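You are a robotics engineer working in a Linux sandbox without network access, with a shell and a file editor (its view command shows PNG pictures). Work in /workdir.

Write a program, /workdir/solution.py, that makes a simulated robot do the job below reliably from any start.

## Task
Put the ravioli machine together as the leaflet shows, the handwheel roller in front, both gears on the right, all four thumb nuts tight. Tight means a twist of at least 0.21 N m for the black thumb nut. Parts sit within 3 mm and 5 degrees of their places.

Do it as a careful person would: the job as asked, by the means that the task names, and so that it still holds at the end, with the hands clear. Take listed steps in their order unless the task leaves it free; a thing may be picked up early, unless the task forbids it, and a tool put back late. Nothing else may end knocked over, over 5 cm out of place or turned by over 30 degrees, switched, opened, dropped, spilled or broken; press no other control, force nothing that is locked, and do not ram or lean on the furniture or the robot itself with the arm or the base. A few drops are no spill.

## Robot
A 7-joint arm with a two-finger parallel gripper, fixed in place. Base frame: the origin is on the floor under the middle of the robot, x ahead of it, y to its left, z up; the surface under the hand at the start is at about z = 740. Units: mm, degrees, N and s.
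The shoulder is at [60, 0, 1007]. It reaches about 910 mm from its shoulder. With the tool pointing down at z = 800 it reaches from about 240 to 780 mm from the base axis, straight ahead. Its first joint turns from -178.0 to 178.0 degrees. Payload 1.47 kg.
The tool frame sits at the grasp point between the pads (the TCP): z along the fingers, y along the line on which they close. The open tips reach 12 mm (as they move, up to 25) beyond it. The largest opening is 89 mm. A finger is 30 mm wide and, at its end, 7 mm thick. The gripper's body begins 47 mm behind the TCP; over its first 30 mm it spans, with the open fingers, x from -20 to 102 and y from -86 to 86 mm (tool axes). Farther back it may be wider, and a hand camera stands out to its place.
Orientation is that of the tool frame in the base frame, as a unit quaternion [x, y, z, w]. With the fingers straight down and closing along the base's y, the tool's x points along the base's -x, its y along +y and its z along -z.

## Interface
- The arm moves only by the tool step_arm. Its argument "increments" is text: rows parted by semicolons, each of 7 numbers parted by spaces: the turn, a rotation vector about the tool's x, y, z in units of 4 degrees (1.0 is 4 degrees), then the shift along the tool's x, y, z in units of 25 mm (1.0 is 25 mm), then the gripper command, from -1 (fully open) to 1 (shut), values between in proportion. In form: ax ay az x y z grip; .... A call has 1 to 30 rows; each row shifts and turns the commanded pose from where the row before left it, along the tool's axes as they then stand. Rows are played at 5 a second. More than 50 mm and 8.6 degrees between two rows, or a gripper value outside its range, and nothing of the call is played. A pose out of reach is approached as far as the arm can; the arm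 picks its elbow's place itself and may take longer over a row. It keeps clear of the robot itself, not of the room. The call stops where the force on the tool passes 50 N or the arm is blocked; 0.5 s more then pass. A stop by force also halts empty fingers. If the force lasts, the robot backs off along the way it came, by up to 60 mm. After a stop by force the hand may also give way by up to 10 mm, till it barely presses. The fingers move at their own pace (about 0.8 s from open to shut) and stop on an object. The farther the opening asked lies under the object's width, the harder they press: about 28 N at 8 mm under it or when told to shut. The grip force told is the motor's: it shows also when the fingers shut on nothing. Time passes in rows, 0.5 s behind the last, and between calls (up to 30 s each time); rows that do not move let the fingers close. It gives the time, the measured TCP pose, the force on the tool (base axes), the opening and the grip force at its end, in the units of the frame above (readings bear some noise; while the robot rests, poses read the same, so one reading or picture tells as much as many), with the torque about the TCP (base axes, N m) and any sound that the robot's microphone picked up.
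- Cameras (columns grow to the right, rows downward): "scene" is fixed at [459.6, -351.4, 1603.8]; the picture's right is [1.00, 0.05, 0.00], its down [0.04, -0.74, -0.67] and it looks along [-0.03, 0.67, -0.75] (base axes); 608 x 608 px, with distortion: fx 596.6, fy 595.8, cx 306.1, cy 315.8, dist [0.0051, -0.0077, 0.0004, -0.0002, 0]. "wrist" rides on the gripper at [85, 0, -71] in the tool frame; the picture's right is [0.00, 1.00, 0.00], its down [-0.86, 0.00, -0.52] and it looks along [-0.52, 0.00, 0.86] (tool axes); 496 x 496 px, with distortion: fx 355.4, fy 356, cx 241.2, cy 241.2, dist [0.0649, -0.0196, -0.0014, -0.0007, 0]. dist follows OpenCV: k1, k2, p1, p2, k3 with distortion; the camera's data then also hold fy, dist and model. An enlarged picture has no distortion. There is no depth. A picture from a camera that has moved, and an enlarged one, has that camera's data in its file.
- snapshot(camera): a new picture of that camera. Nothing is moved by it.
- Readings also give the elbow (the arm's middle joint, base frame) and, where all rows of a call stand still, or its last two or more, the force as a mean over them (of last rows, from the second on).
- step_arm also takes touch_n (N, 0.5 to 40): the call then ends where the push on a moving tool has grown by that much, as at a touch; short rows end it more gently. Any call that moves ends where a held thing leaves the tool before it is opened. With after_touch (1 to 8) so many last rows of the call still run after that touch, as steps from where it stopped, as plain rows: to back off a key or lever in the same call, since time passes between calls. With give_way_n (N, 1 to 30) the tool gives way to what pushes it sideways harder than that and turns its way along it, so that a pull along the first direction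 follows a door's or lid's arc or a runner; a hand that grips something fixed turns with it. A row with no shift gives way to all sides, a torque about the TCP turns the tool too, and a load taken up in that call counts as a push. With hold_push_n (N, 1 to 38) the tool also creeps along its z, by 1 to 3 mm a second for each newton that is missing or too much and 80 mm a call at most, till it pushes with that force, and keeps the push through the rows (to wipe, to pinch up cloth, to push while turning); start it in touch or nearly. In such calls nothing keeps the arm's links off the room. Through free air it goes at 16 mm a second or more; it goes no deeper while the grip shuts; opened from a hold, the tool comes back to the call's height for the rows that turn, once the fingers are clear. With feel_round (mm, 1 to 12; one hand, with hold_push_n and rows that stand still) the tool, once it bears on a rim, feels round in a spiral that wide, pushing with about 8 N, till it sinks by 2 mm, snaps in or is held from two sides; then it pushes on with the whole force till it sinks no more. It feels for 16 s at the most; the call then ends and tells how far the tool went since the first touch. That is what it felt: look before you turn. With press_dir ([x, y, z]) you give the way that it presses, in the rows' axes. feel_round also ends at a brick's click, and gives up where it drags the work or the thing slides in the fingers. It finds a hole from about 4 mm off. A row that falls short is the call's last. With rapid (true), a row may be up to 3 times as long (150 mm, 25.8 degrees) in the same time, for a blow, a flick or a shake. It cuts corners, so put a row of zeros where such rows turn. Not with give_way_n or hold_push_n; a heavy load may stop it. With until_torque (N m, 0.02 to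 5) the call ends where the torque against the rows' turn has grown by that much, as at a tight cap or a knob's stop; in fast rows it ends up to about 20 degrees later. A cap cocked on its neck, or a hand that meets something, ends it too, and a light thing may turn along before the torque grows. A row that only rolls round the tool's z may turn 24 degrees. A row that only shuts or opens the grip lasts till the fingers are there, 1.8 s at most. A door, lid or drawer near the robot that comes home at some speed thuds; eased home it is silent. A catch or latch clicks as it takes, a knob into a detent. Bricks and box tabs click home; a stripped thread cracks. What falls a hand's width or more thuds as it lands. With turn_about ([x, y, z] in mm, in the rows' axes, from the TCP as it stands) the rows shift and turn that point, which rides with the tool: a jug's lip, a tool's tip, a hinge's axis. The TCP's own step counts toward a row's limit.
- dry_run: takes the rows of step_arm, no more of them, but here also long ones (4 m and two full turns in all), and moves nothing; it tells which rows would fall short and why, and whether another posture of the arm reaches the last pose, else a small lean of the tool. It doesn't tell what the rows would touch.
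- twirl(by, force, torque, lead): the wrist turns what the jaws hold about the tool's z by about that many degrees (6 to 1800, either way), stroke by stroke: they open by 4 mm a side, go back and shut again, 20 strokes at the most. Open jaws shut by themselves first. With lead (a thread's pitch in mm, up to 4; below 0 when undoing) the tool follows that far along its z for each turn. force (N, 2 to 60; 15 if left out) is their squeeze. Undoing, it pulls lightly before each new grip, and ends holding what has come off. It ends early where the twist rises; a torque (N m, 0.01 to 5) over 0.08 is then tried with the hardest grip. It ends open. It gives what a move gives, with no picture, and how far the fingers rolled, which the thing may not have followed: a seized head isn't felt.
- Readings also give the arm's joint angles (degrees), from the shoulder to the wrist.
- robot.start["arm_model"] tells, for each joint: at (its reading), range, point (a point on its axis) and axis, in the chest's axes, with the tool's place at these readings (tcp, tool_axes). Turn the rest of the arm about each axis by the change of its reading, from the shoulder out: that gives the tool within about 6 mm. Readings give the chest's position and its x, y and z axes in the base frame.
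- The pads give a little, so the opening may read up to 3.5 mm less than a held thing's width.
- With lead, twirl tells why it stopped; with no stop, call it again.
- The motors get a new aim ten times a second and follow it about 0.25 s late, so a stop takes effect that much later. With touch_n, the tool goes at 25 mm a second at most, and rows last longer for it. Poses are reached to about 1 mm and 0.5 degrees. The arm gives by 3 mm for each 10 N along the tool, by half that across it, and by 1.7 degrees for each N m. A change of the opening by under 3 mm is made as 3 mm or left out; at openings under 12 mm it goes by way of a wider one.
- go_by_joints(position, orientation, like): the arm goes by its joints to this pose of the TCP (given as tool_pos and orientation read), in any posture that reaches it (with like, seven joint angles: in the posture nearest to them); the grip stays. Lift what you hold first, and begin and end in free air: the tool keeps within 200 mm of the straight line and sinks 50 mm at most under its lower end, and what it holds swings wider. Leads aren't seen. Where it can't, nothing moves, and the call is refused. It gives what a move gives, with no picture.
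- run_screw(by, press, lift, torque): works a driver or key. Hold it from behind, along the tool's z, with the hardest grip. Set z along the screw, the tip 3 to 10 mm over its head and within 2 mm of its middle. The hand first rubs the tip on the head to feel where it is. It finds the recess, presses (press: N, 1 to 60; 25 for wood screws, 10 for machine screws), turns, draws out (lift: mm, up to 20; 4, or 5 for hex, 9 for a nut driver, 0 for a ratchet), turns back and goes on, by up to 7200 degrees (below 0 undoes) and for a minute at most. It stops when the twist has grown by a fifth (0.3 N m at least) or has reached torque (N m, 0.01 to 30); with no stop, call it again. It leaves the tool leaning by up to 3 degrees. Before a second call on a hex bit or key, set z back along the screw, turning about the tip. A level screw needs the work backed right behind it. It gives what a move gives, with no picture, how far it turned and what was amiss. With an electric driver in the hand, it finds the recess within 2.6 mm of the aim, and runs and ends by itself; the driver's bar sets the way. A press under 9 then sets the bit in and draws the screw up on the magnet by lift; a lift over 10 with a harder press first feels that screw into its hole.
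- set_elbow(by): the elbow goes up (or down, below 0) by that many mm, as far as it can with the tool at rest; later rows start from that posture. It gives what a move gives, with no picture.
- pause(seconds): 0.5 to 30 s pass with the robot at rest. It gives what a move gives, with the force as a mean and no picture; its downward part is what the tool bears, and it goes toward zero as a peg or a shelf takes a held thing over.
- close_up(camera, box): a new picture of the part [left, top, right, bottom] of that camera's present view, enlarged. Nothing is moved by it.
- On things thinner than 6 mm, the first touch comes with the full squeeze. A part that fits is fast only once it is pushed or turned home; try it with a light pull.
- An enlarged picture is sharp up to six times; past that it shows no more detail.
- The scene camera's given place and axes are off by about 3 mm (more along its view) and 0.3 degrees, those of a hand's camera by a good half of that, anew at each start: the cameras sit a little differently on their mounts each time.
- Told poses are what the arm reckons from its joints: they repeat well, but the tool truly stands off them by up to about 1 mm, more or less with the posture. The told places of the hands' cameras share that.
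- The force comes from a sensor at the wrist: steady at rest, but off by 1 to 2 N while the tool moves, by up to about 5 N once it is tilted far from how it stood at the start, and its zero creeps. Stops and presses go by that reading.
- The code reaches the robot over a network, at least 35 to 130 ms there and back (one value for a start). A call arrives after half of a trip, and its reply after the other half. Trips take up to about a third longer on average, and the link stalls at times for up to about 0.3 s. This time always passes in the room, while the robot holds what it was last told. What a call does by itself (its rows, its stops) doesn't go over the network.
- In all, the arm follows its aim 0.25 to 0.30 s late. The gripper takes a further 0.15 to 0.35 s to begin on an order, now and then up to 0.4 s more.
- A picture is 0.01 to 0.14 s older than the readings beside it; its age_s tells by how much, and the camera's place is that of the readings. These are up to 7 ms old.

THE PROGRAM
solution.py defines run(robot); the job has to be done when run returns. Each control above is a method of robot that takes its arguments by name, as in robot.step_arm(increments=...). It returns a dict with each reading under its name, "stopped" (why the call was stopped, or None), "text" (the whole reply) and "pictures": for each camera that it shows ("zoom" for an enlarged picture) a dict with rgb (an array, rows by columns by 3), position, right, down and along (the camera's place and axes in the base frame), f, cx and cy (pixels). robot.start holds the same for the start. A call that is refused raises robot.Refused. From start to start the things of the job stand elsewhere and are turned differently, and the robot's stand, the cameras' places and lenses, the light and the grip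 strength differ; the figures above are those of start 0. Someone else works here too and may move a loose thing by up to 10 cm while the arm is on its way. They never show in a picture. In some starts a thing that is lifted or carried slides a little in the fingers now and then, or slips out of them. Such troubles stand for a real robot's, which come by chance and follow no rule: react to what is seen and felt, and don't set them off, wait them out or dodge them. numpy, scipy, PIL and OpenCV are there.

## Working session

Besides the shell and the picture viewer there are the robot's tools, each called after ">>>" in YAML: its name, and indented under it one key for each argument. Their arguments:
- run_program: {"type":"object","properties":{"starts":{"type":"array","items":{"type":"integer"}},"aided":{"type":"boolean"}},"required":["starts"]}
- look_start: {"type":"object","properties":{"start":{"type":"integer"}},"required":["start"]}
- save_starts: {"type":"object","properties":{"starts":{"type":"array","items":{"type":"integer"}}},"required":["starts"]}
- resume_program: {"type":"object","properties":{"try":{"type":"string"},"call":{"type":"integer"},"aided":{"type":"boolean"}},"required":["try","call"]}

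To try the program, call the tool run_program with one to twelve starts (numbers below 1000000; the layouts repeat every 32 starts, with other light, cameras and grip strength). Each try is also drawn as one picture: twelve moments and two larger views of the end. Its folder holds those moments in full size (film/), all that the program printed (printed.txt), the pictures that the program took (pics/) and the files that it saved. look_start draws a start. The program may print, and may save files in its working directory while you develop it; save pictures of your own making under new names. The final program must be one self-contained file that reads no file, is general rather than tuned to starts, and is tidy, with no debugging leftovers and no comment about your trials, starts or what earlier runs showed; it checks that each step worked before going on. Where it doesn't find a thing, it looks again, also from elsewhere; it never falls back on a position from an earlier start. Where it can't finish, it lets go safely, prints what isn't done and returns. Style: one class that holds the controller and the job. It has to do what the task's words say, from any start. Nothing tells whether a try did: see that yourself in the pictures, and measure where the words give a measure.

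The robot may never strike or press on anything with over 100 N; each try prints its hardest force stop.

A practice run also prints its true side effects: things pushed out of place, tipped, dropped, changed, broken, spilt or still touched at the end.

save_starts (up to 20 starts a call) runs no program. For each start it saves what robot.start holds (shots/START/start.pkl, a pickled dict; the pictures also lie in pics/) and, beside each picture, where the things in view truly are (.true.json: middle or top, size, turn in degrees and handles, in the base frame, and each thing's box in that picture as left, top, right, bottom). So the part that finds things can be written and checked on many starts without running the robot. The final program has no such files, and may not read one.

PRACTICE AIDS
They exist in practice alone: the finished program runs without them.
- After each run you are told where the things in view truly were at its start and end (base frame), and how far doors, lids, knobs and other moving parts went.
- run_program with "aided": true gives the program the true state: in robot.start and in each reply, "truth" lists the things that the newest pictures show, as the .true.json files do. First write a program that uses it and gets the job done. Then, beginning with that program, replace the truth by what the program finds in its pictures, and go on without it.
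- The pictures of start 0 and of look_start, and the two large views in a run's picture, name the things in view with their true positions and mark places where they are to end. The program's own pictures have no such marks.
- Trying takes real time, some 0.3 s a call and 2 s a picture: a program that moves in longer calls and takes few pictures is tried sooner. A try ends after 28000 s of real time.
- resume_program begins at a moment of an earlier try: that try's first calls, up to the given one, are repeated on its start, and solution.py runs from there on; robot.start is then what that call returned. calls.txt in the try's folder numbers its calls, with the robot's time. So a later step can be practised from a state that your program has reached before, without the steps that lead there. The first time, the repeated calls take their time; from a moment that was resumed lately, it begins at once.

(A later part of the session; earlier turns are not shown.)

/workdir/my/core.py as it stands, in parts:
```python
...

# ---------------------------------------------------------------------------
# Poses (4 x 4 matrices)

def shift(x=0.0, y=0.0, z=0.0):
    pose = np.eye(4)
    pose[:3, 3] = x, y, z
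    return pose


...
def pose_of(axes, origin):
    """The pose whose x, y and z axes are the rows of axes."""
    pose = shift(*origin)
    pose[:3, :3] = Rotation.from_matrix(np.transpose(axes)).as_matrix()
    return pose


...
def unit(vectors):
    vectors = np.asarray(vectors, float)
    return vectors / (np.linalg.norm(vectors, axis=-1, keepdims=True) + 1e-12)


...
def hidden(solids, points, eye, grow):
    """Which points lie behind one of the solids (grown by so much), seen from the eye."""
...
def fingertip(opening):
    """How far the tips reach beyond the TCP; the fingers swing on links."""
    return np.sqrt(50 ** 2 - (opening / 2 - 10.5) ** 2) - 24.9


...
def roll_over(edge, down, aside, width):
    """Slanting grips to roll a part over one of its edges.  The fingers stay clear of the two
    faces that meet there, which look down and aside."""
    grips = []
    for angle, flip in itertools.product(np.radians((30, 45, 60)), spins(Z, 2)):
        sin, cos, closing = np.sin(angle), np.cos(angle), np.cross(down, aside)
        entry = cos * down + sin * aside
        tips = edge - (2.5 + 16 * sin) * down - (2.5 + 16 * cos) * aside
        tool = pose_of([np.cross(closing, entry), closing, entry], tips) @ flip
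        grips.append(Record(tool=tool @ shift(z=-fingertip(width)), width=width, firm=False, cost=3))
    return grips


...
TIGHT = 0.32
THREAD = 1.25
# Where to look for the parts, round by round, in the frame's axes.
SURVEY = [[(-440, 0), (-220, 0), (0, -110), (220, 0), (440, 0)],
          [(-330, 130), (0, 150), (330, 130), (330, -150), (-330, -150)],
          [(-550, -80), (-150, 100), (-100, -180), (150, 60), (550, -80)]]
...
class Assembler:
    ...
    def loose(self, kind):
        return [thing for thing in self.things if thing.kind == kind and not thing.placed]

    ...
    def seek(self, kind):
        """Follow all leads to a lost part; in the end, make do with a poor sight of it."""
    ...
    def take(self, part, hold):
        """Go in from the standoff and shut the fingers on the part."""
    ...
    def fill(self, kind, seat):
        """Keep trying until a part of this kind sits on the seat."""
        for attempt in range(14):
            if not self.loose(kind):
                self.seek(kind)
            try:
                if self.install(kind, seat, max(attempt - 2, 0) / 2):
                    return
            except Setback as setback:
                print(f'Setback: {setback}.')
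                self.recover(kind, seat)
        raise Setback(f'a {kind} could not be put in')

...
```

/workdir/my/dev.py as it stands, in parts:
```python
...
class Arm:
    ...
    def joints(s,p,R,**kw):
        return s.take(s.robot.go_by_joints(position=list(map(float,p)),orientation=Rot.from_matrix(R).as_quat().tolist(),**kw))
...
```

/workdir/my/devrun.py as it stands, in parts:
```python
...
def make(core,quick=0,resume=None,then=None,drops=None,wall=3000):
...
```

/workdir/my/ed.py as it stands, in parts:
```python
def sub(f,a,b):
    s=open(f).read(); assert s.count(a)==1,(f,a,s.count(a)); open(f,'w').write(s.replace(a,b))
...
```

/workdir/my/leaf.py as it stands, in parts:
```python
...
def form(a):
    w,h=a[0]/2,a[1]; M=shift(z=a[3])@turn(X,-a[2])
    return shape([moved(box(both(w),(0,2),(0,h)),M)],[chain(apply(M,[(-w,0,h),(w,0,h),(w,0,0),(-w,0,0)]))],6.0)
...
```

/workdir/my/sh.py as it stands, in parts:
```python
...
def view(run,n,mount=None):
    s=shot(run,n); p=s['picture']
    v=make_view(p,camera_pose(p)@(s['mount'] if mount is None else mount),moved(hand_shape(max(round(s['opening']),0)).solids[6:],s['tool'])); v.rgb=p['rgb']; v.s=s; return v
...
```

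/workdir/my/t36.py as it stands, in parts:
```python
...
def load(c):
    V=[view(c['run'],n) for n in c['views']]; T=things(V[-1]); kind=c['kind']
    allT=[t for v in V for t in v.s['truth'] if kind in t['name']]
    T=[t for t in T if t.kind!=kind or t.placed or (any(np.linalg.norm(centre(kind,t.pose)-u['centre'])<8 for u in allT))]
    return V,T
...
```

```bash
cd /workdir; ./my/lg 035 68 | head -90
```

```text
== #308 blue bearing -> [ 85.0 -26.5  98.0]  from [-135.5  -26.4   22.0] w25 c3.0 tilt45 | STAGE drop 0.0 tilt45 (65s cpu)
line_up moved [-15.1  -5.2  -0.0] [   0.0    0.0 -138.7] credit 0.38 TRUE-ours [-0.3  0.7  2.0] tilt 175
== #313 blue bearing -> [ 85.0 -26.5  98.0]  from [-134.5  -10.4   22.0] w33 c3.0 tilt60 | STAGE drop 0.0 tilt30 (56s cpu)
line_up moved [ 1.5 -0.8 -0.0] [-0.0  0.0 -3.6] credit 0.51 TRUE-ours [-0.2 -1.0  2.0] tilt 175
REFUSED go_by_joints [ 86.7  44.1   0.0  73.4 -10.4  90.8 -18.8] from [ 92.6  22.2  -3.1 133.4  83.2 -52.5 -28.1]
in hand moved [-0.5  0.1 -0.9] [-0.0  0.3  0.0] credit 0.34 TRUE-ours [-1.3  2.0  0.3] tilt 94
== #336 blue bearing -> [ 85.0 -26.5  98.0]  from [-375.5  -80.2   12.5] w33 c3.0 tilt45 | STAGE drop 0.0 tilt45 (16s cpu)
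line_up moved [-0.0 -0.3 -0.2] [ 0.8 -0.0  0.0] credit 0.61 TRUE-ours [-0.7  0.9 -0.5] tilt 90
REFUSED go_by_joints [-11.1  33.4   0.0  97.7  39.2  78.1  42.3] from [  49.1    8.0    9.9  121.0 -117.6  -35.3   82.8]
REFUSED go_by_joints [ 19.0  20.7   5.0 109.4 -39.2  21.4  62.5] from [  49.1    8.0    9.9  121.0 -117.6  -35.3   82.8]
REFUSED go_by_joints [ 34.1  14.4   7.4 115.2 -78.4  -7.0  72.7] from [  49.1    8.0    9.9  121.0 -117.6  -35.3   82.8]
in hand moved [ 0.6 -0.0  0.6] [ 0.0  0.1 -0.0] credit 0.48 TRUE-ours [0.5 0.3 0.5] tilt 0
== #355 blue bearing -> [ 85.0 -26.5  98.0]  from [ 255.4 -104.7   -0.0] w25 c1.0 tilt0 | seat drop 16.0 tilt0 (1s cpu)
line_up moved [ 0.7 -0.5 -0.0] [   0.0    0.0 -180.0] credit 0.63 TRUE-ours [0.5 0.8 0.0] tilt 0
in hand moved [ 0.0 -0.0  1.2] [ 0.0  0.5 -0.0] credit 0.44 TRUE-ours [-0.3  0.2  0.4] tilt 1
SEEN1 blue bearing off [-0.0  0.0  0.2] [-0.1  0.1 -0.4] credit 0.60 TRUE-ours [ 0.1  0.5 -0.0] tilt 0
== #371 guard -> [ 0.0 60.0 68.0]  from [273.1  14.7   6.0] w4 c0.5 tilt0 | seat drop 12.0 tilt0 (7s cpu)
line_up moved [-0.8  0.1 -0.0] [0.0 0.0 0.4] credit 0.65 TRUE-ours [-0.6  0.3 -0.0] tilt 0
in hand moved [-0.0 -0.0  0.1] [-0.0 -0.0 -0.0] credit 0.35 TRUE-ours [-1.3  0.4  0.4] tilt 1
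SEEN1 guard off [ 0.0 -0.1  0.2] [-0.2 -0.0 -0.1] credit 0.59 TRUE-ours [ 1.0  1.0 -0.0] tilt 0
== #388 guard -> [  0.0 -60.0  68.0]  from [277.2  54.7   6.0] w4 c0.5 tilt0 | seat drop 12.0 tilt0 (3s cpu)
line_up moved [-1.2 -0.0 -0.0] [0.0 0.0 0.4] credit 0.66 TRUE-ours [-0.9 -0.0 -0.0] tilt 0
in hand moved [0.0 0.0 0.1] [-0.0  0.0  0.0] credit 0.40 TRUE-ours [-1.3  0.2  1.0] tilt 0
SEEN1 guard off [-0.0 -0.1  0.5] [-0.1 -0.0 -0.3] credit 0.54 TRUE-ours [-1.9  0.8 -0.0] tilt 0
== #405 bar -> [-85.0   0.0 120.0]  from [426.0 -60.4   0.0] w24 c0.0 tilt0 | seat drop 0.0 tilt0 (0s cpu)
line_up moved [0.9 0.3 0.0] [   0.0    0.0 -179.9] credit 0.66 TRUE-ours [ 0.0 -0.6 -1.5] tilt 0
in hand moved [ 0.0 -0.1 -1.2] [-0.0 -0.1  0.0] credit 0.52 TRUE-ours [-0.2 -0.8 -2.4] tilt 1
SEEN1 bar off [-0.1  0.0 -0.5] [-0.1 -0.4  0.3] credit 0.60 TRUE-ours [-0.3  1.6 -1.5] tilt 0
== #419 bar -> [ 85.0   0.0 120.0]  from [140.8 -16.7   0.0] w8 c5.8 tilt15 | seat drop 0.0 tilt15 (1s cpu)
line_up moved [ 0.4 -0.0 -0.0] [-0.0  0.0  0.0] credit 0.63 TRUE-ours [-1.0  0.6 -1.5] tilt 0
in hand moved [-0.1 -0.0 -0.3] [ 0.0 -0.1  0.0] credit 0.53 TRUE-ours [-0.7  0.3 -1.6] tilt 0
in hand moved [0.7 0.2 2.6] [ 0.0  0.0 -0.0] credit 0.27 TRUE-ours [-0.5  0.3  2.2] tilt 5
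Setback: the bar slipped out of the fingers.
RECOVER spot [ 86.5  -4.0 155.1] truth [-85   2 134]/0 [ 85  -1 148]/7
SEEN1 bar off [-0.2 -0.0 17.2] [ 0.1 -0.3  0.2] credit 0.46 TRUE-ours [ 0.1 -0.6 11.5] tilt 7
SEEN2 bar off [-1.4  1.2 12.3] [6.6 2.7 0.3] credit 0.68 TRUE-ours [ 0.1 -0.6 11.5] tilt 7
SEEN3 bar off [ 0.1  0.8 13.5] [ 6.7 -0.1  0.1] credit 0.72 TRUE-ours [ 0.1 -0.6 11.5] tilt 7
== #456 bar -> [ 85.0   0.0 120.0]  from [ 85.1   0.8 133.5] w24 c0.8 tilt8 | seat drop 0.0 tilt15 (0s cpu)
line_up moved [-0.1  0.4 -0.1] [ -0.0   0.0 180.0] credit 0.53 TRUE-ours [ 0.2 -0.0 -1.9] tilt 7
in hand moved [ 0.0 -0.1 -0.1] [ 0.0 -0.2  0.0] credit 0.32 TRUE-ours [-0.4 -0.4 -1.2] tilt 0
Setback: the bar slipped out of the fingers.
RECOVER spot [ 84.4  -0.7 160.0] truth [-85   2 134]/0 [ 85  -1 148]/7
SEEN1 bar off [-0.1 -0.0 17.0] [ 0.1 -0.1 -0.5] credit 0.49 TRUE-ours [ 0.1 -0.6 11.5] tilt 7
SEEN2 bar off [-1.3  1.1 12.6] [ 6.6  2.4 -0.1] credit 0.70 TRUE-ours [ 0.1 -0.6 11.5] tilt 7
SEEN3 bar off [-0.2  0.9 13.6] [ 6.7  0.1 -0.4] credit 0.72 TRUE-ours [ 0.1 -0.6 11.5] tilt 7
== #487 bar -> [ 85.0   0.0 120.0]  from [ 84.8   0.9 133.6] w24 c0.8 tilt8 | seat drop 0.0 tilt15 (0s cpu)
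line_up moved [-0.3  0.7 -0.1] [  -0.0   -0.0 -180.0] credit 0.54 TRUE-ours [ 0.6 -0.4 -2.0] tilt 7
in hand moved [ 0.0 -0.1 -0.0] [ 0.0 -0.2 -0.0] credit 0.43 TRUE-ours [-0.4 -0.6 -1.5] tilt 0
in hand moved [-0.3  0.0 -1.2] [ 0.0 -0.0  0.0] credit 0.21 TRUE-ours [-0.1  0.6  0.1] tilt 7
in hand moved [-0.2 -0.0 -0.6] [-0.0 -0.0 -0.0] credit 0.22 TRUE-ours [ 0.5  0.6 -0.1] tilt 5
in hand moved [-1.0 -0.0 -3.8] [-0.0  2.3 -0.0] credit 0.43 TRUE-ours [-0.1  0.7 -1.7] tilt 4
Setback: the bar does not go in.
RECOVER spot [ 85.3  -1.9 144.0] truth [-85   2 134]/0 [ 85  -1 149]/8
SEEN1 bar off [ 0.0 -0.0 21.4] [ 0.0  0.0 -0.3] credit 0.50 TRUE-ours [ 0.1 -0.6 11.5] tilt 7
SEEN2 bar off [-0.8  1.1 12.2] [ 6.6  2.5 -0.0] credit 0.69 TRUE-ours [ 0.1 -0.6 11.5] tilt 7
SEEN3 bar off [ 0.1  0.6 13.6] [ 6.7 -0.0 -0.3] credit 0.71 TRUE-ours [ 0.1 -0.6 11.5] tilt 7
== #536 bar -> [ 85.0   0.0 120.0]  from [ 85.1   0.6 133.6] w24 c0.8 tilt8 | seat drop 0.0 tilt15 (0s cpu)
line_up moved [-0.3  1.0 -0.1] [  -0.0    0.0 -180.0] credit 0.56 TRUE-ours [ 0.3 -0.4 -2.0] tilt 7
in hand moved [-0.3 -0.1 -1.2] [ 0.0 -0.0  0.0] credit 0.49 TRUE-ours [-0.4 -1.5 -2.5] tilt 0
in hand moved [-0.1 -0.0 -0.4] [ 0.0  0.1 -0.0] credit 0.24 TRUE-ours [-0.3 -3.4 -2.8] tilt 7
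in hand moved [-0.7 -0.0 -2.8] [ 0.0  2.3 -0.0] credit 0.29 TRUE-ours [ 0.0 -2.9 -4.3] tilt 11
in hand moved [-0.0  0.0 -0.0] [-0.0  0.0 -0.0] credit 0.16 TRUE-ours [-0.1 -3.9 -1.9] tilt 7
Setback: the bar does not go in.
RECOVER spot [ 84.5   2.5 159.7] truth [-85   2 134]/0 [ 85   1 175]/0
in hand moved [-0.0  0.0 -0.1] [ 0.0 -0.1  0.0] credit 0.25 TRUE-ours [-0.0 -2.8 -1.2] tilt 14
== #574 bar -> [ 85.0   0.0 120.0]  from [ 84.8   1.6 133.6] w24 c0.8 tilt8 | seat drop 0.0 tilt15 (0s cpu)
line_up moved [0.2 0.5 0.1] [   0.1   -0.0 -179.3] credit 0.52 TRUE-ours [ 0.5  0.2 -1.0] tilt 7
in hand moved [ 0.2 -0.1  0.5] [ 0.0 -0.2  0.0] credit 0.34 TRUE-ours [-0.6  0.2 -1.0] tilt 1
in hand moved [-0.7 -0.1 -2.8] [-0.0  2.4 -0.0] credit 0.33 TRUE-ours [ 0.7 -0.7 -2.2] tilt 6
in hand moved [ 0.1 -0.0  0.5] [0.0 0.1 0.1] credit 0.34 TRUE-ours [0.2 3.8 1.0] tilt 4
in hand moved [-1.3 -0.1 -4.1] [-0.0 -0.0 -0.0] credit 0.33 TRUE-ours [ 0.4  4.4 -0.9] tilt 1
Setback: the bar does not go in.
RECOVER spot [ 83.9  -4.7 160.0] truth [-85   2 134]/0 [ 84  -1 176]/4
in hand moved [-0.1 -0.1 -0.6] [-0.0  2.3 -0.0] credit 0.39 TRUE-ours [-0.2  4.6 -0.1] tilt 11
== #612 bar -> [ 85.0   0.0 120.0]  from [ 84.6   1.1 133.6] w24 c0.8 tilt8 | seat drop 0.0 tilt15 (0s cpu)
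line_up moved [ 0.1  0.2 -0.0] [ -0.0   0.0 180.0] credit 0.53 TRUE-ours [ 0.4 -0.1 -1.0] tilt 7
in hand moved [-0.1 -0.1 -0.4] [-0.0 -0.2 -0.0] credit 0.48 TRUE-ours [ 0.3 -0.2 -1.1] tilt 0
in hand moved [-0.4 -0.1 -1.6] [-0.0  0.1 -0.0] credit 0.35 TRUE-ours [ 0.5 -0.5 -2.4] tilt 3
in hand moved [-0.8 -0.0 -3.1] [-0.0  2.4 -0.0] credit 0.36 TRUE-ours [-0.2  0.1 -4.9] tilt 7
in hand moved [-0.4 -0.0 -1.4] [-0.0  0.1 -0.0] credit 0.44 TRUE-ours [ 0.3 -0.7 -4.7] tilt 4
Setback: the bar does not go in.
RECOVER spot [ 87.4   0.0 153.4] truth [-85   2 134]/0 [ 88  -2 165]/9
in hand moved [-0.4  0.0 -2.9] [0.0 2.3 0.0] credit 0.27 TRUE-ours [ 0.6 -0.1 -6.9] tilt 17
Traceback (most recent call last):
  File "/workdir/my/core.py", line 1976, in fill
    if self.install(kind, seat, max(attempt - 2, 0) / 2):
       ~~~~~~~~~~~~^^^^^^^^^^^^^^^^^^^^^^^^^^^^^^^^^^^^^
  File "/workdir/my/devrun.py", line 66, in install
    return super().install(kind,seat,doubt)
           ~~~~~~~~~~~~~~~^^^^^^^^^^^^^^^^^
```

View /workdir/runs/035_start68/film.png

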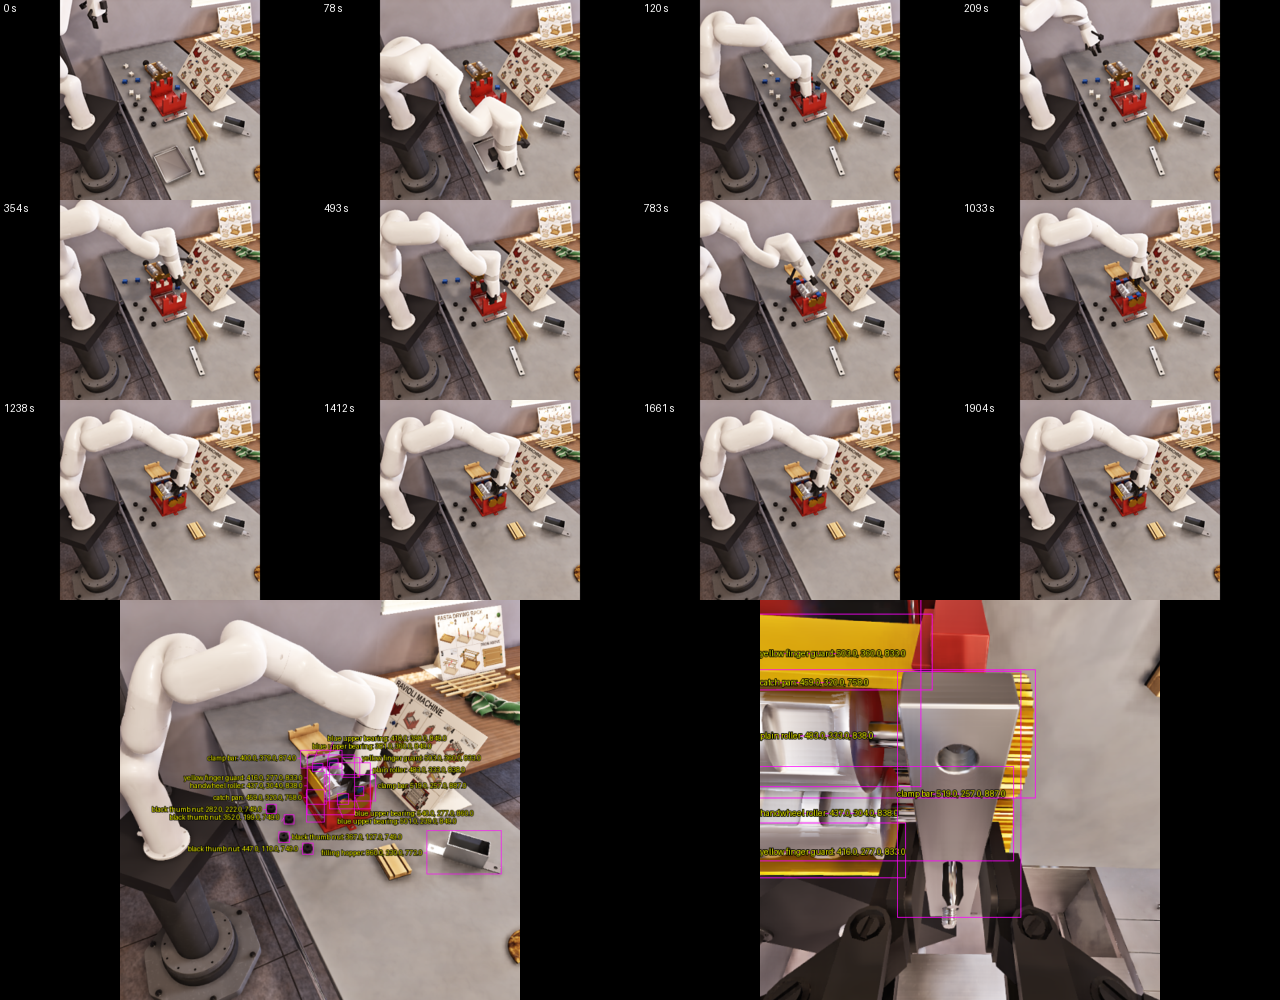

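```bash
cd /workdir; cat > /tmp/q.py <<'E'
import pickle,glob,sys,numpy as np
for f in sorted(glob.glob('/workdir/runs/%s/sh/*.pkl'%sys.argv[1])):
    d=pickle.load(open(f,'rb'))
    if not int(sys.argv[3])<=d['n']<=int(sys.argv[4]): continue
    F=np.linalg.inv(d['frame'])
    print(d['n'],[((F[:3,:3]@t['centre']+F[:3,3]).round().astype(int).tolist(),t['tilt']) for t in d['truth'] or [] if sys.argv[2] in t['name']])
E
python /tmp/q.py 034_start68 blue 285 330; echo; python /tmp/q.py 035_start68 blue 300 440; ./my/lg 034 68 286 302
```

```text
286 [([-86, -26, 109], 0), ([-85, 27, 109], 0), ([-136, -26, 11], 180), ([-172, -35, 11], 0)]
288 [([-86, -26, 109], 0), ([-85, 27, 109], 0), ([-172, -35, 11], 0)]
291 [([-86, -26, 109], 0), ([-85, 27, 109], 0), ([-136, -26, 11], 180), ([-172, -35, 11], 0)]
298 [([-86, -26, 109], 0), ([-85, 27, 109], 0), ([86, 28, 145], 0)]
302 [([-86, -26, 109], 0), ([-85, 27, 109], 0), ([85, 28, 109], 0)]
306 [([-86, -26, 109], 0), ([-85, 27, 109], 0), ([85, 28, 109], 0)]
308 [([-86, -26, 109], 0), ([-85, 27, 109], 0), ([-136, -26, 11], 180), ([85, 28, 109], 0)]
311 [([-86, -26, 109], 0), ([-85, 27, 109], 0), ([-136, -26, 11], 180), ([85, 28, 109], 0)]
313 [([-86, -26, 109], 0), ([-85, 27, 109], 0), ([85, 28, 109], 0)]
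316 [([-86, -26, 109], 0), ([-85, 27, 109], 0), ([85, 28, 109], 0)]
318 [([-86, -26, 109], 0), ([-85, 27, 109], 0), ([-136, -26, 11], 180), ([85, 28, 109], 0)]
321 [([-86, -26, 109], 0), ([-85, 27, 109], 0), ([-136, -26, 11], 180), ([85, 28, 109], 0)]
323 [([-86, -26, 109], 0), ([-85, 27, 109], 0), ([85, 28, 109], 0)]
326 [([-86, -26, 109], 0), ([-85, 27, 109], 0), ([-136, -26, 11], 180), ([85, 28, 109], 0)]
328 [([-86, -26, 109], 0), ([-85, 27, 109], 0), ([-136, -26, 11], 180), ([85, 28, 109], 0)]

310 [([-85, -25, 109], 0), ([-85, 27, 109], 0), ([-135, -10, 13], 175)]
313 [([-85, -25, 109], 0), ([-85, 27, 109], 0), ([-135, -10, 13], 175)]
316 [([-85, -25, 109], 0), ([-85, 27, 109], 0), ([-135, -10, 13], 175), ([87, 25, 120], 105)]
320 [([-85, -25, 109], 0), ([-85, 27, 109], 0), ([-135, -10, 13], 175)]
328 [([-85, -25, 109], 0), ([-85, 27, 109], 0), ([-365, -85, 29], 94)]
334 [([-85, -25, 109], 0), ([-85, 27, 109], 0), ([-367, -85, 12], 90)]
336 [([-85, -25, 109], 0), ([-85, 27, 109], 0), ([-367, -85, 12], 90)]
338 [([-85, -25, 109], 0), ([-85, 27, 109], 0), ([-367, -85, 12], 90)]
342 [([-85, -25, 109], 0), ([-85, 27, 109], 0), ([-367, -85, 12], 90)]
352 [([-85, -25, 109], 0), ([-85, 27, 109], 0), ([255, -105, 26], 0), ([87, 25, 120], 105)]
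358 [([-85, -25, 109], 0), ([-85, 27, 109], 0), ([255, -103, 11], 0), ([87, 25, 120], 105)]
361 [([-85, -25, 109], 0), ([-85, 27, 109], 0), ([255, -103, 11], 0)]
367 [([-85, -25, 109], 0), ([-85, 27, 109], 0), ([85, -27, 144], 1), ([87, 25, 120], 105)]
371 [([-85, -25, 109], 0), ([-85, 27, 109], 0), ([85, -26, 109], 0), ([87, 25, 120], 105)]
374 [([-85, -25, 109], 0), ([-85, 27, 109], 0), ([85, -26, 109], 0)]
377 [([-85, -25, 109], 0), ([-85, 27, 109], 0), ([85, -26, 109], 0), ([87, 25, 120], 105)]
384 [([-85, -25, 109], 0), ([-85, 27, 109], 0), ([85, -26, 109], 0), ([87, 25, 120], 105)]
388 [([-85, -25, 109], 0), ([-85, 27, 109], 0), ([85, -26, 109], 0), ([87, 25, 120], 105)]
391 [([-85, -25, 109], 0), ([-85, 27, 109], 0), ([85, -26, 109], 0)]
394 [([-85, -25, 109], 0), ([-85, 27, 109], 0), ([85, -26, 109], 0)]
401 [([-85, -25, 109], 0), ([-85, 27, 109], 0), ([85, -26, 109], 0), ([87, 25, 120], 105)]
405 [([-85, -25, 109], 0), ([-85, 27, 109], 0), ([85, -26, 109], 0), ([87, 25, 120], 105)]
408 [([-85, -25, 109], 0), ([-85, 27, 109], 0), ([85, -26, 109], 0)]
415 [([-85, -25, 109], 0), ([-85, 27, 109], 0), ([85, -26, 109], 0)]
419 [([-85, -25, 109], 0), ([-85, 27, 109], 0), ([85, -26, 109], 0)]
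423 [([-85, -25, 109], 0), ([-85, 27, 109], 0), ([85, -26, 109], 0)]
430 [([-85, -25, 109], 0), ([-85, 27, 109], 0), ([85, -26, 109], 0), ([87, 25, 120], 105)]
435 [([-85, -25, 109], 0), ([-85, 27, 109], 0), ([85, -26, 109], 0), ([88, 25, 120], 98)]
   #287 717s go_by [-133.7  -21.0  237.8] F[ 0.1 -0.6  0.3] w88.3 
gather 2 views 2s: blu[-136  -26   22]up[ 0.0  0.0 -1.0]c55 lacking []
== #288 blue bearing -> [85.0 26.5 98.0]  from [-171.3  -35.6    0.0] w25 c2.7 tilt30 | seat drop 16.0 tilt30 (2s cpu)
   #289 724s step_ [-133.6  -21.1  237.7] F[ 0.0 -0.7  0.3] w35.2 
   #290 728s go_by [-220.4  -31.8  122.0] F[ 0.2 -0.4  0.2] w35.2 
line_up moved [-0.3  0.7  0.0] [  -0.0   -0.0 -179.3] credit 0.67 TRUE-ours [ 0.4  0.8 -0.0] tilt 0
   #292 732s step_t [-177.2  -35.6   43.4] F[-0.1 -0.4  0.1] w35.2 
   #293 734s step_ [-177.2  -35.6   43.4] F[ 0.0 -0.6  0.3] w24.8 
   #294 737s step_t [-177.5  -35.7   88.2] F[ 0.0 -0.5 -0.3] w24.8 
   #295 739s step_ [-177.2  -37.1  239.1] F[ 0.3 -0.3 -0.4] w24.8 
   #296 744s go_by [ 84.8  22.1 233.0] F[-0.3 -0.8 -0.2] w24.8 
   #297 747s step_t [ 85.5  21.5 177.6] F[ 0.0 -0.5 -0.1] w24.8 
in hand moved [ 0.2 -0.1  0.3] [ 0.0  0.2 -0.0] credit 0.33 TRUE-ours [0.2 1.7 0.1] tilt 0
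frame error [ 0.3 -0.6  0.0] [0.0 0.0 0.0]
   #299 750s step_t [ 84.7  20.9 157.1] F[-0.2 -0.8 -0.2] w24.8 
   #300 751s step_ [ 84.9  21.0 157.6] F[-0.2 -0.6  0.0] w31.3 
   #301 754s step_ [ 84.8 -24.3 236.2] F[-0.1 -0.6 -0.2] w31.3 
frame error [ 0.2 -0.6  0.0] [0.0 0.0 0.1]
SEEN1 blue bearing off [ 0.0 -0.0 -0.3] [0.1 0.1 0.0] credit 0.47 TRUE-ours [ 0.1  1.2 -0.0] tilt 0
Setback: no blue bearing lies where the hand can take it.
RECOVER spot [-135.6  -26.4   22.0] truth [-86 -26 109]/0 [-85  27 109]/0 [ 85  28 109]/0
```

```bash
cd /workdir/src; awk 'length>100{print FILENAME":"FNR": "$0}' p*.py; python -m pyflakes ../my/core.py 2>&1 | head; python -m pycodestyle --max-line-length=100 ../my/core.py 2>&1 | head -30
```

```text
p3_vision.py:72:     keep = ~hidden(form.walls, points, eye, -0.5) & (np.abs((unit(eye - points) * ways).sum(1)) < 0.97)
p3_vision.py:79:     seen[seen] = ~(hidden(view.cover, points[seen], eye, 1.0) | hidden(others, points[seen], eye, -0.3))
p3_vision.py:116:     offset = steps[best + 1] + 0.25 * np.clip((before - after) / np.minimum(before - 2 * at + after, -1e-6), -2, 2)
p3_vision.py:119:     pull = np.c_[normal, -(normal * local[:, :2]).sum(1) / local[:, 2]] * view.focal[0] / local[:, 2:]
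p3_vision.py:239:         layer[:] = cv2.dilate(layer, np.ones((2, 2))) * 0.5 + 0.5 * cv2.dilate(layer, np.ones((3, 3))) - 0.7 * clutter
p4_arm.py:54:     joints[:, 6] = np.degrees(np.arctan2(rest[:, 1, 0] - rest[:, 0, 1], rest[:, 0, 0] + rest[:, 1, 1]))
p4_arm.py:100:     fine = ((spare[:, :6].min(1) > 8) & (spare[:, 6] > 15) & ((np.abs(forearm) < 125) | (wrist > 25))
p5_kit.py:35:         grips.append(Record(tool=tool @ shift(z=-fingertip(width)), width=width, firm=False, cost=3))
p5_kit.py:107:             + roll_over(13.4 * other, -Z, other, 27) + roll_over(19 * Z + 13.4 * other, Z, other, 27))
python3.13: No module named pyflakes
python3.13: No module named pycodestyle
```

```bash
cd /workdir/src; rm -rf ../my/versions/src3; cp -r . ../my/versions/src3; cat ../my/ed.py; PYTHONPATH=/workdir/my python - <<'E'
from ed import *
f='p3_vision.py'
sub(f,"""    keep = ~hidden(form.walls, points, eye, -0.5) & (np.abs((unit(eye - points) * ways).sum(1)) < 0.97)
""","""    end_on = np.abs((unit(eye - points) * ways).sum(1)) >= 0.97
    keep = ~(hidden(form.walls, points, eye, -0.5) | end_on)
""")
sub(f,"""    seen[seen] = ~(hidden(view.cover, points[seen], eye, 1.0) | hidden(others, points[seen], eye, -0.3))
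""","""    seen[seen] = ~(hidden(view.cover, points[seen], eye, 1.0)
                   | hidden(others, points[seen], eye, -0.3))
""")
sub(f,"""    offset = steps[best + 1] + 0.25 * np.clip((before - after) / np.minimum(before - 2 * at + after, -1e-6), -2, 2)
""","""    curve = np.minimum(before - 2 * at + after, -1e-6)
    offset = steps[best + 1] + 0.25 * np.clip((before - after) / curve, -2, 2)
""")
sub(f,"""    pull = np.c_[normal, -(normal * local[:, :2]).sum(1) / local[:, 2]] * view.focal[0] / local[:, 2:]
    return offset, sure, pull @ view.camera[:3, :3].T
""","""    pull = np.c_[normal, -(normal * local[:, :2]).sum(1) / local[:, 2]] / local[:, 2:]
    return offset, sure, view.focal[0] * pull @ view.camera[:3, :3].T
""")
sub(f,"""        layer[:] = cv2.dilate(layer, np.ones((2, 2))) * 0.5 + 0.5 * cv2.dilate(layer, np.ones((3, 3))) - 0.7 * clutter
""","""        widened = [cv2.dilate(layer, np.ones((width, width))) for width in (2, 3)]
        layer[:] = sum(widened) / 2 - 0.7 * clutter
""")
f='p4_arm.py'
sub(f,"""    joints[:, 6] = np.degrees(np.arctan2(rest[:, 1, 0] - rest[:, 0, 1], rest[:, 0, 0] + rest[:, 1, 1]))
""","""    roll = np.arctan2(rest[:, 1, 0] - rest[:, 0, 1], rest[:, 0, 0] + rest[:, 1, 1])
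    joints[:, 6] = np.degrees(roll)
""")
sub(f,"""    fine = ((spare[:, :6].min(1) > 8) & (spare[:, 6] > 15) & ((np.abs(forearm) < 125) | (wrist > 25))
            & (reach < arm.stretch - 6) & ~np.isnan(joints).any(1))
""","""    fine = ((spare[:, :6].min(1) > 8) & (spare[:, 6] > 15) & (reach < arm.stretch - 6)
            & ((np.abs(forearm) < 125) | (wrist > 25)) & ~np.isnan(joints).any(1))
""")
sub(f,"""
# ---------------------------------------------------------------------------
# The arm's""","""

# ---------------------------------------------------------------------------
# The arm's""")
f='p5_kit.py'
sub(f,"""        tool = pose_of([np.cross(closing, entry), closing, entry], tips) @ flip
        grips.append(Record(tool=tool @ shift(z=-fingertip(width)), width=width, firm=False, cost=3))
""","""        tool = pose_of([np.cross(closing, entry), closing, entry], tips - fingertip(width) * entry)
        grips.append(Record(tool=tool @ flip, width=width, firm=False, cost=3))
""")
sub(f,"""            + roll_over(13.4 * other, -Z, other, 27) + roll_over(19 * Z + 13.4 * other, Z, other, 27))
""","""            + roll_over(13.4 * other, -Z, other, 27)
            + roll_over(19 * Z + 13.4 * other, Z, other, 27))
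""")
f='p8_job.py'
sub(f,"""        for attempt in range(14):
            if not self.loose(kind):
                self.seek(kind)
""","""        latest = self.state['time_s'] + PATIENCE
        for attempt in range(ATTEMPTS):
            if self.state['time_s'] > latest:
                break
            if not self.loose(kind):
                self.seek(kind)
""")
sub(f,"""THREAD = 1.25
""","""THREAD = 1.25
# How many goes, and how many seconds, one seat may take.
ATTEMPTS, PATIENCE = 14, 2400
""")
E
sh build.sh; awk 'length>100{print FILENAME":"FNR": "$0}' p*.py; cd ..; cat > solution.py <<'E'
import sys; sys.path.insert(0,'/workdir/my')
import core, devrun
run = devrun.make(core, quick=0, wall=4500)
E
python -c "import solution"
```

```text
def sub(f,a,b):
    s=open(f).read(); assert s.count(a)==1,(f,a,s.count(a)); open(f,'w').write(s.replace(a,b))
def between(f,a,b,new):
    s=open(f).read(); i=s.index(a); j=s.index(b,i); open(f,'w').write(s[:i]+new+s[j:])
```

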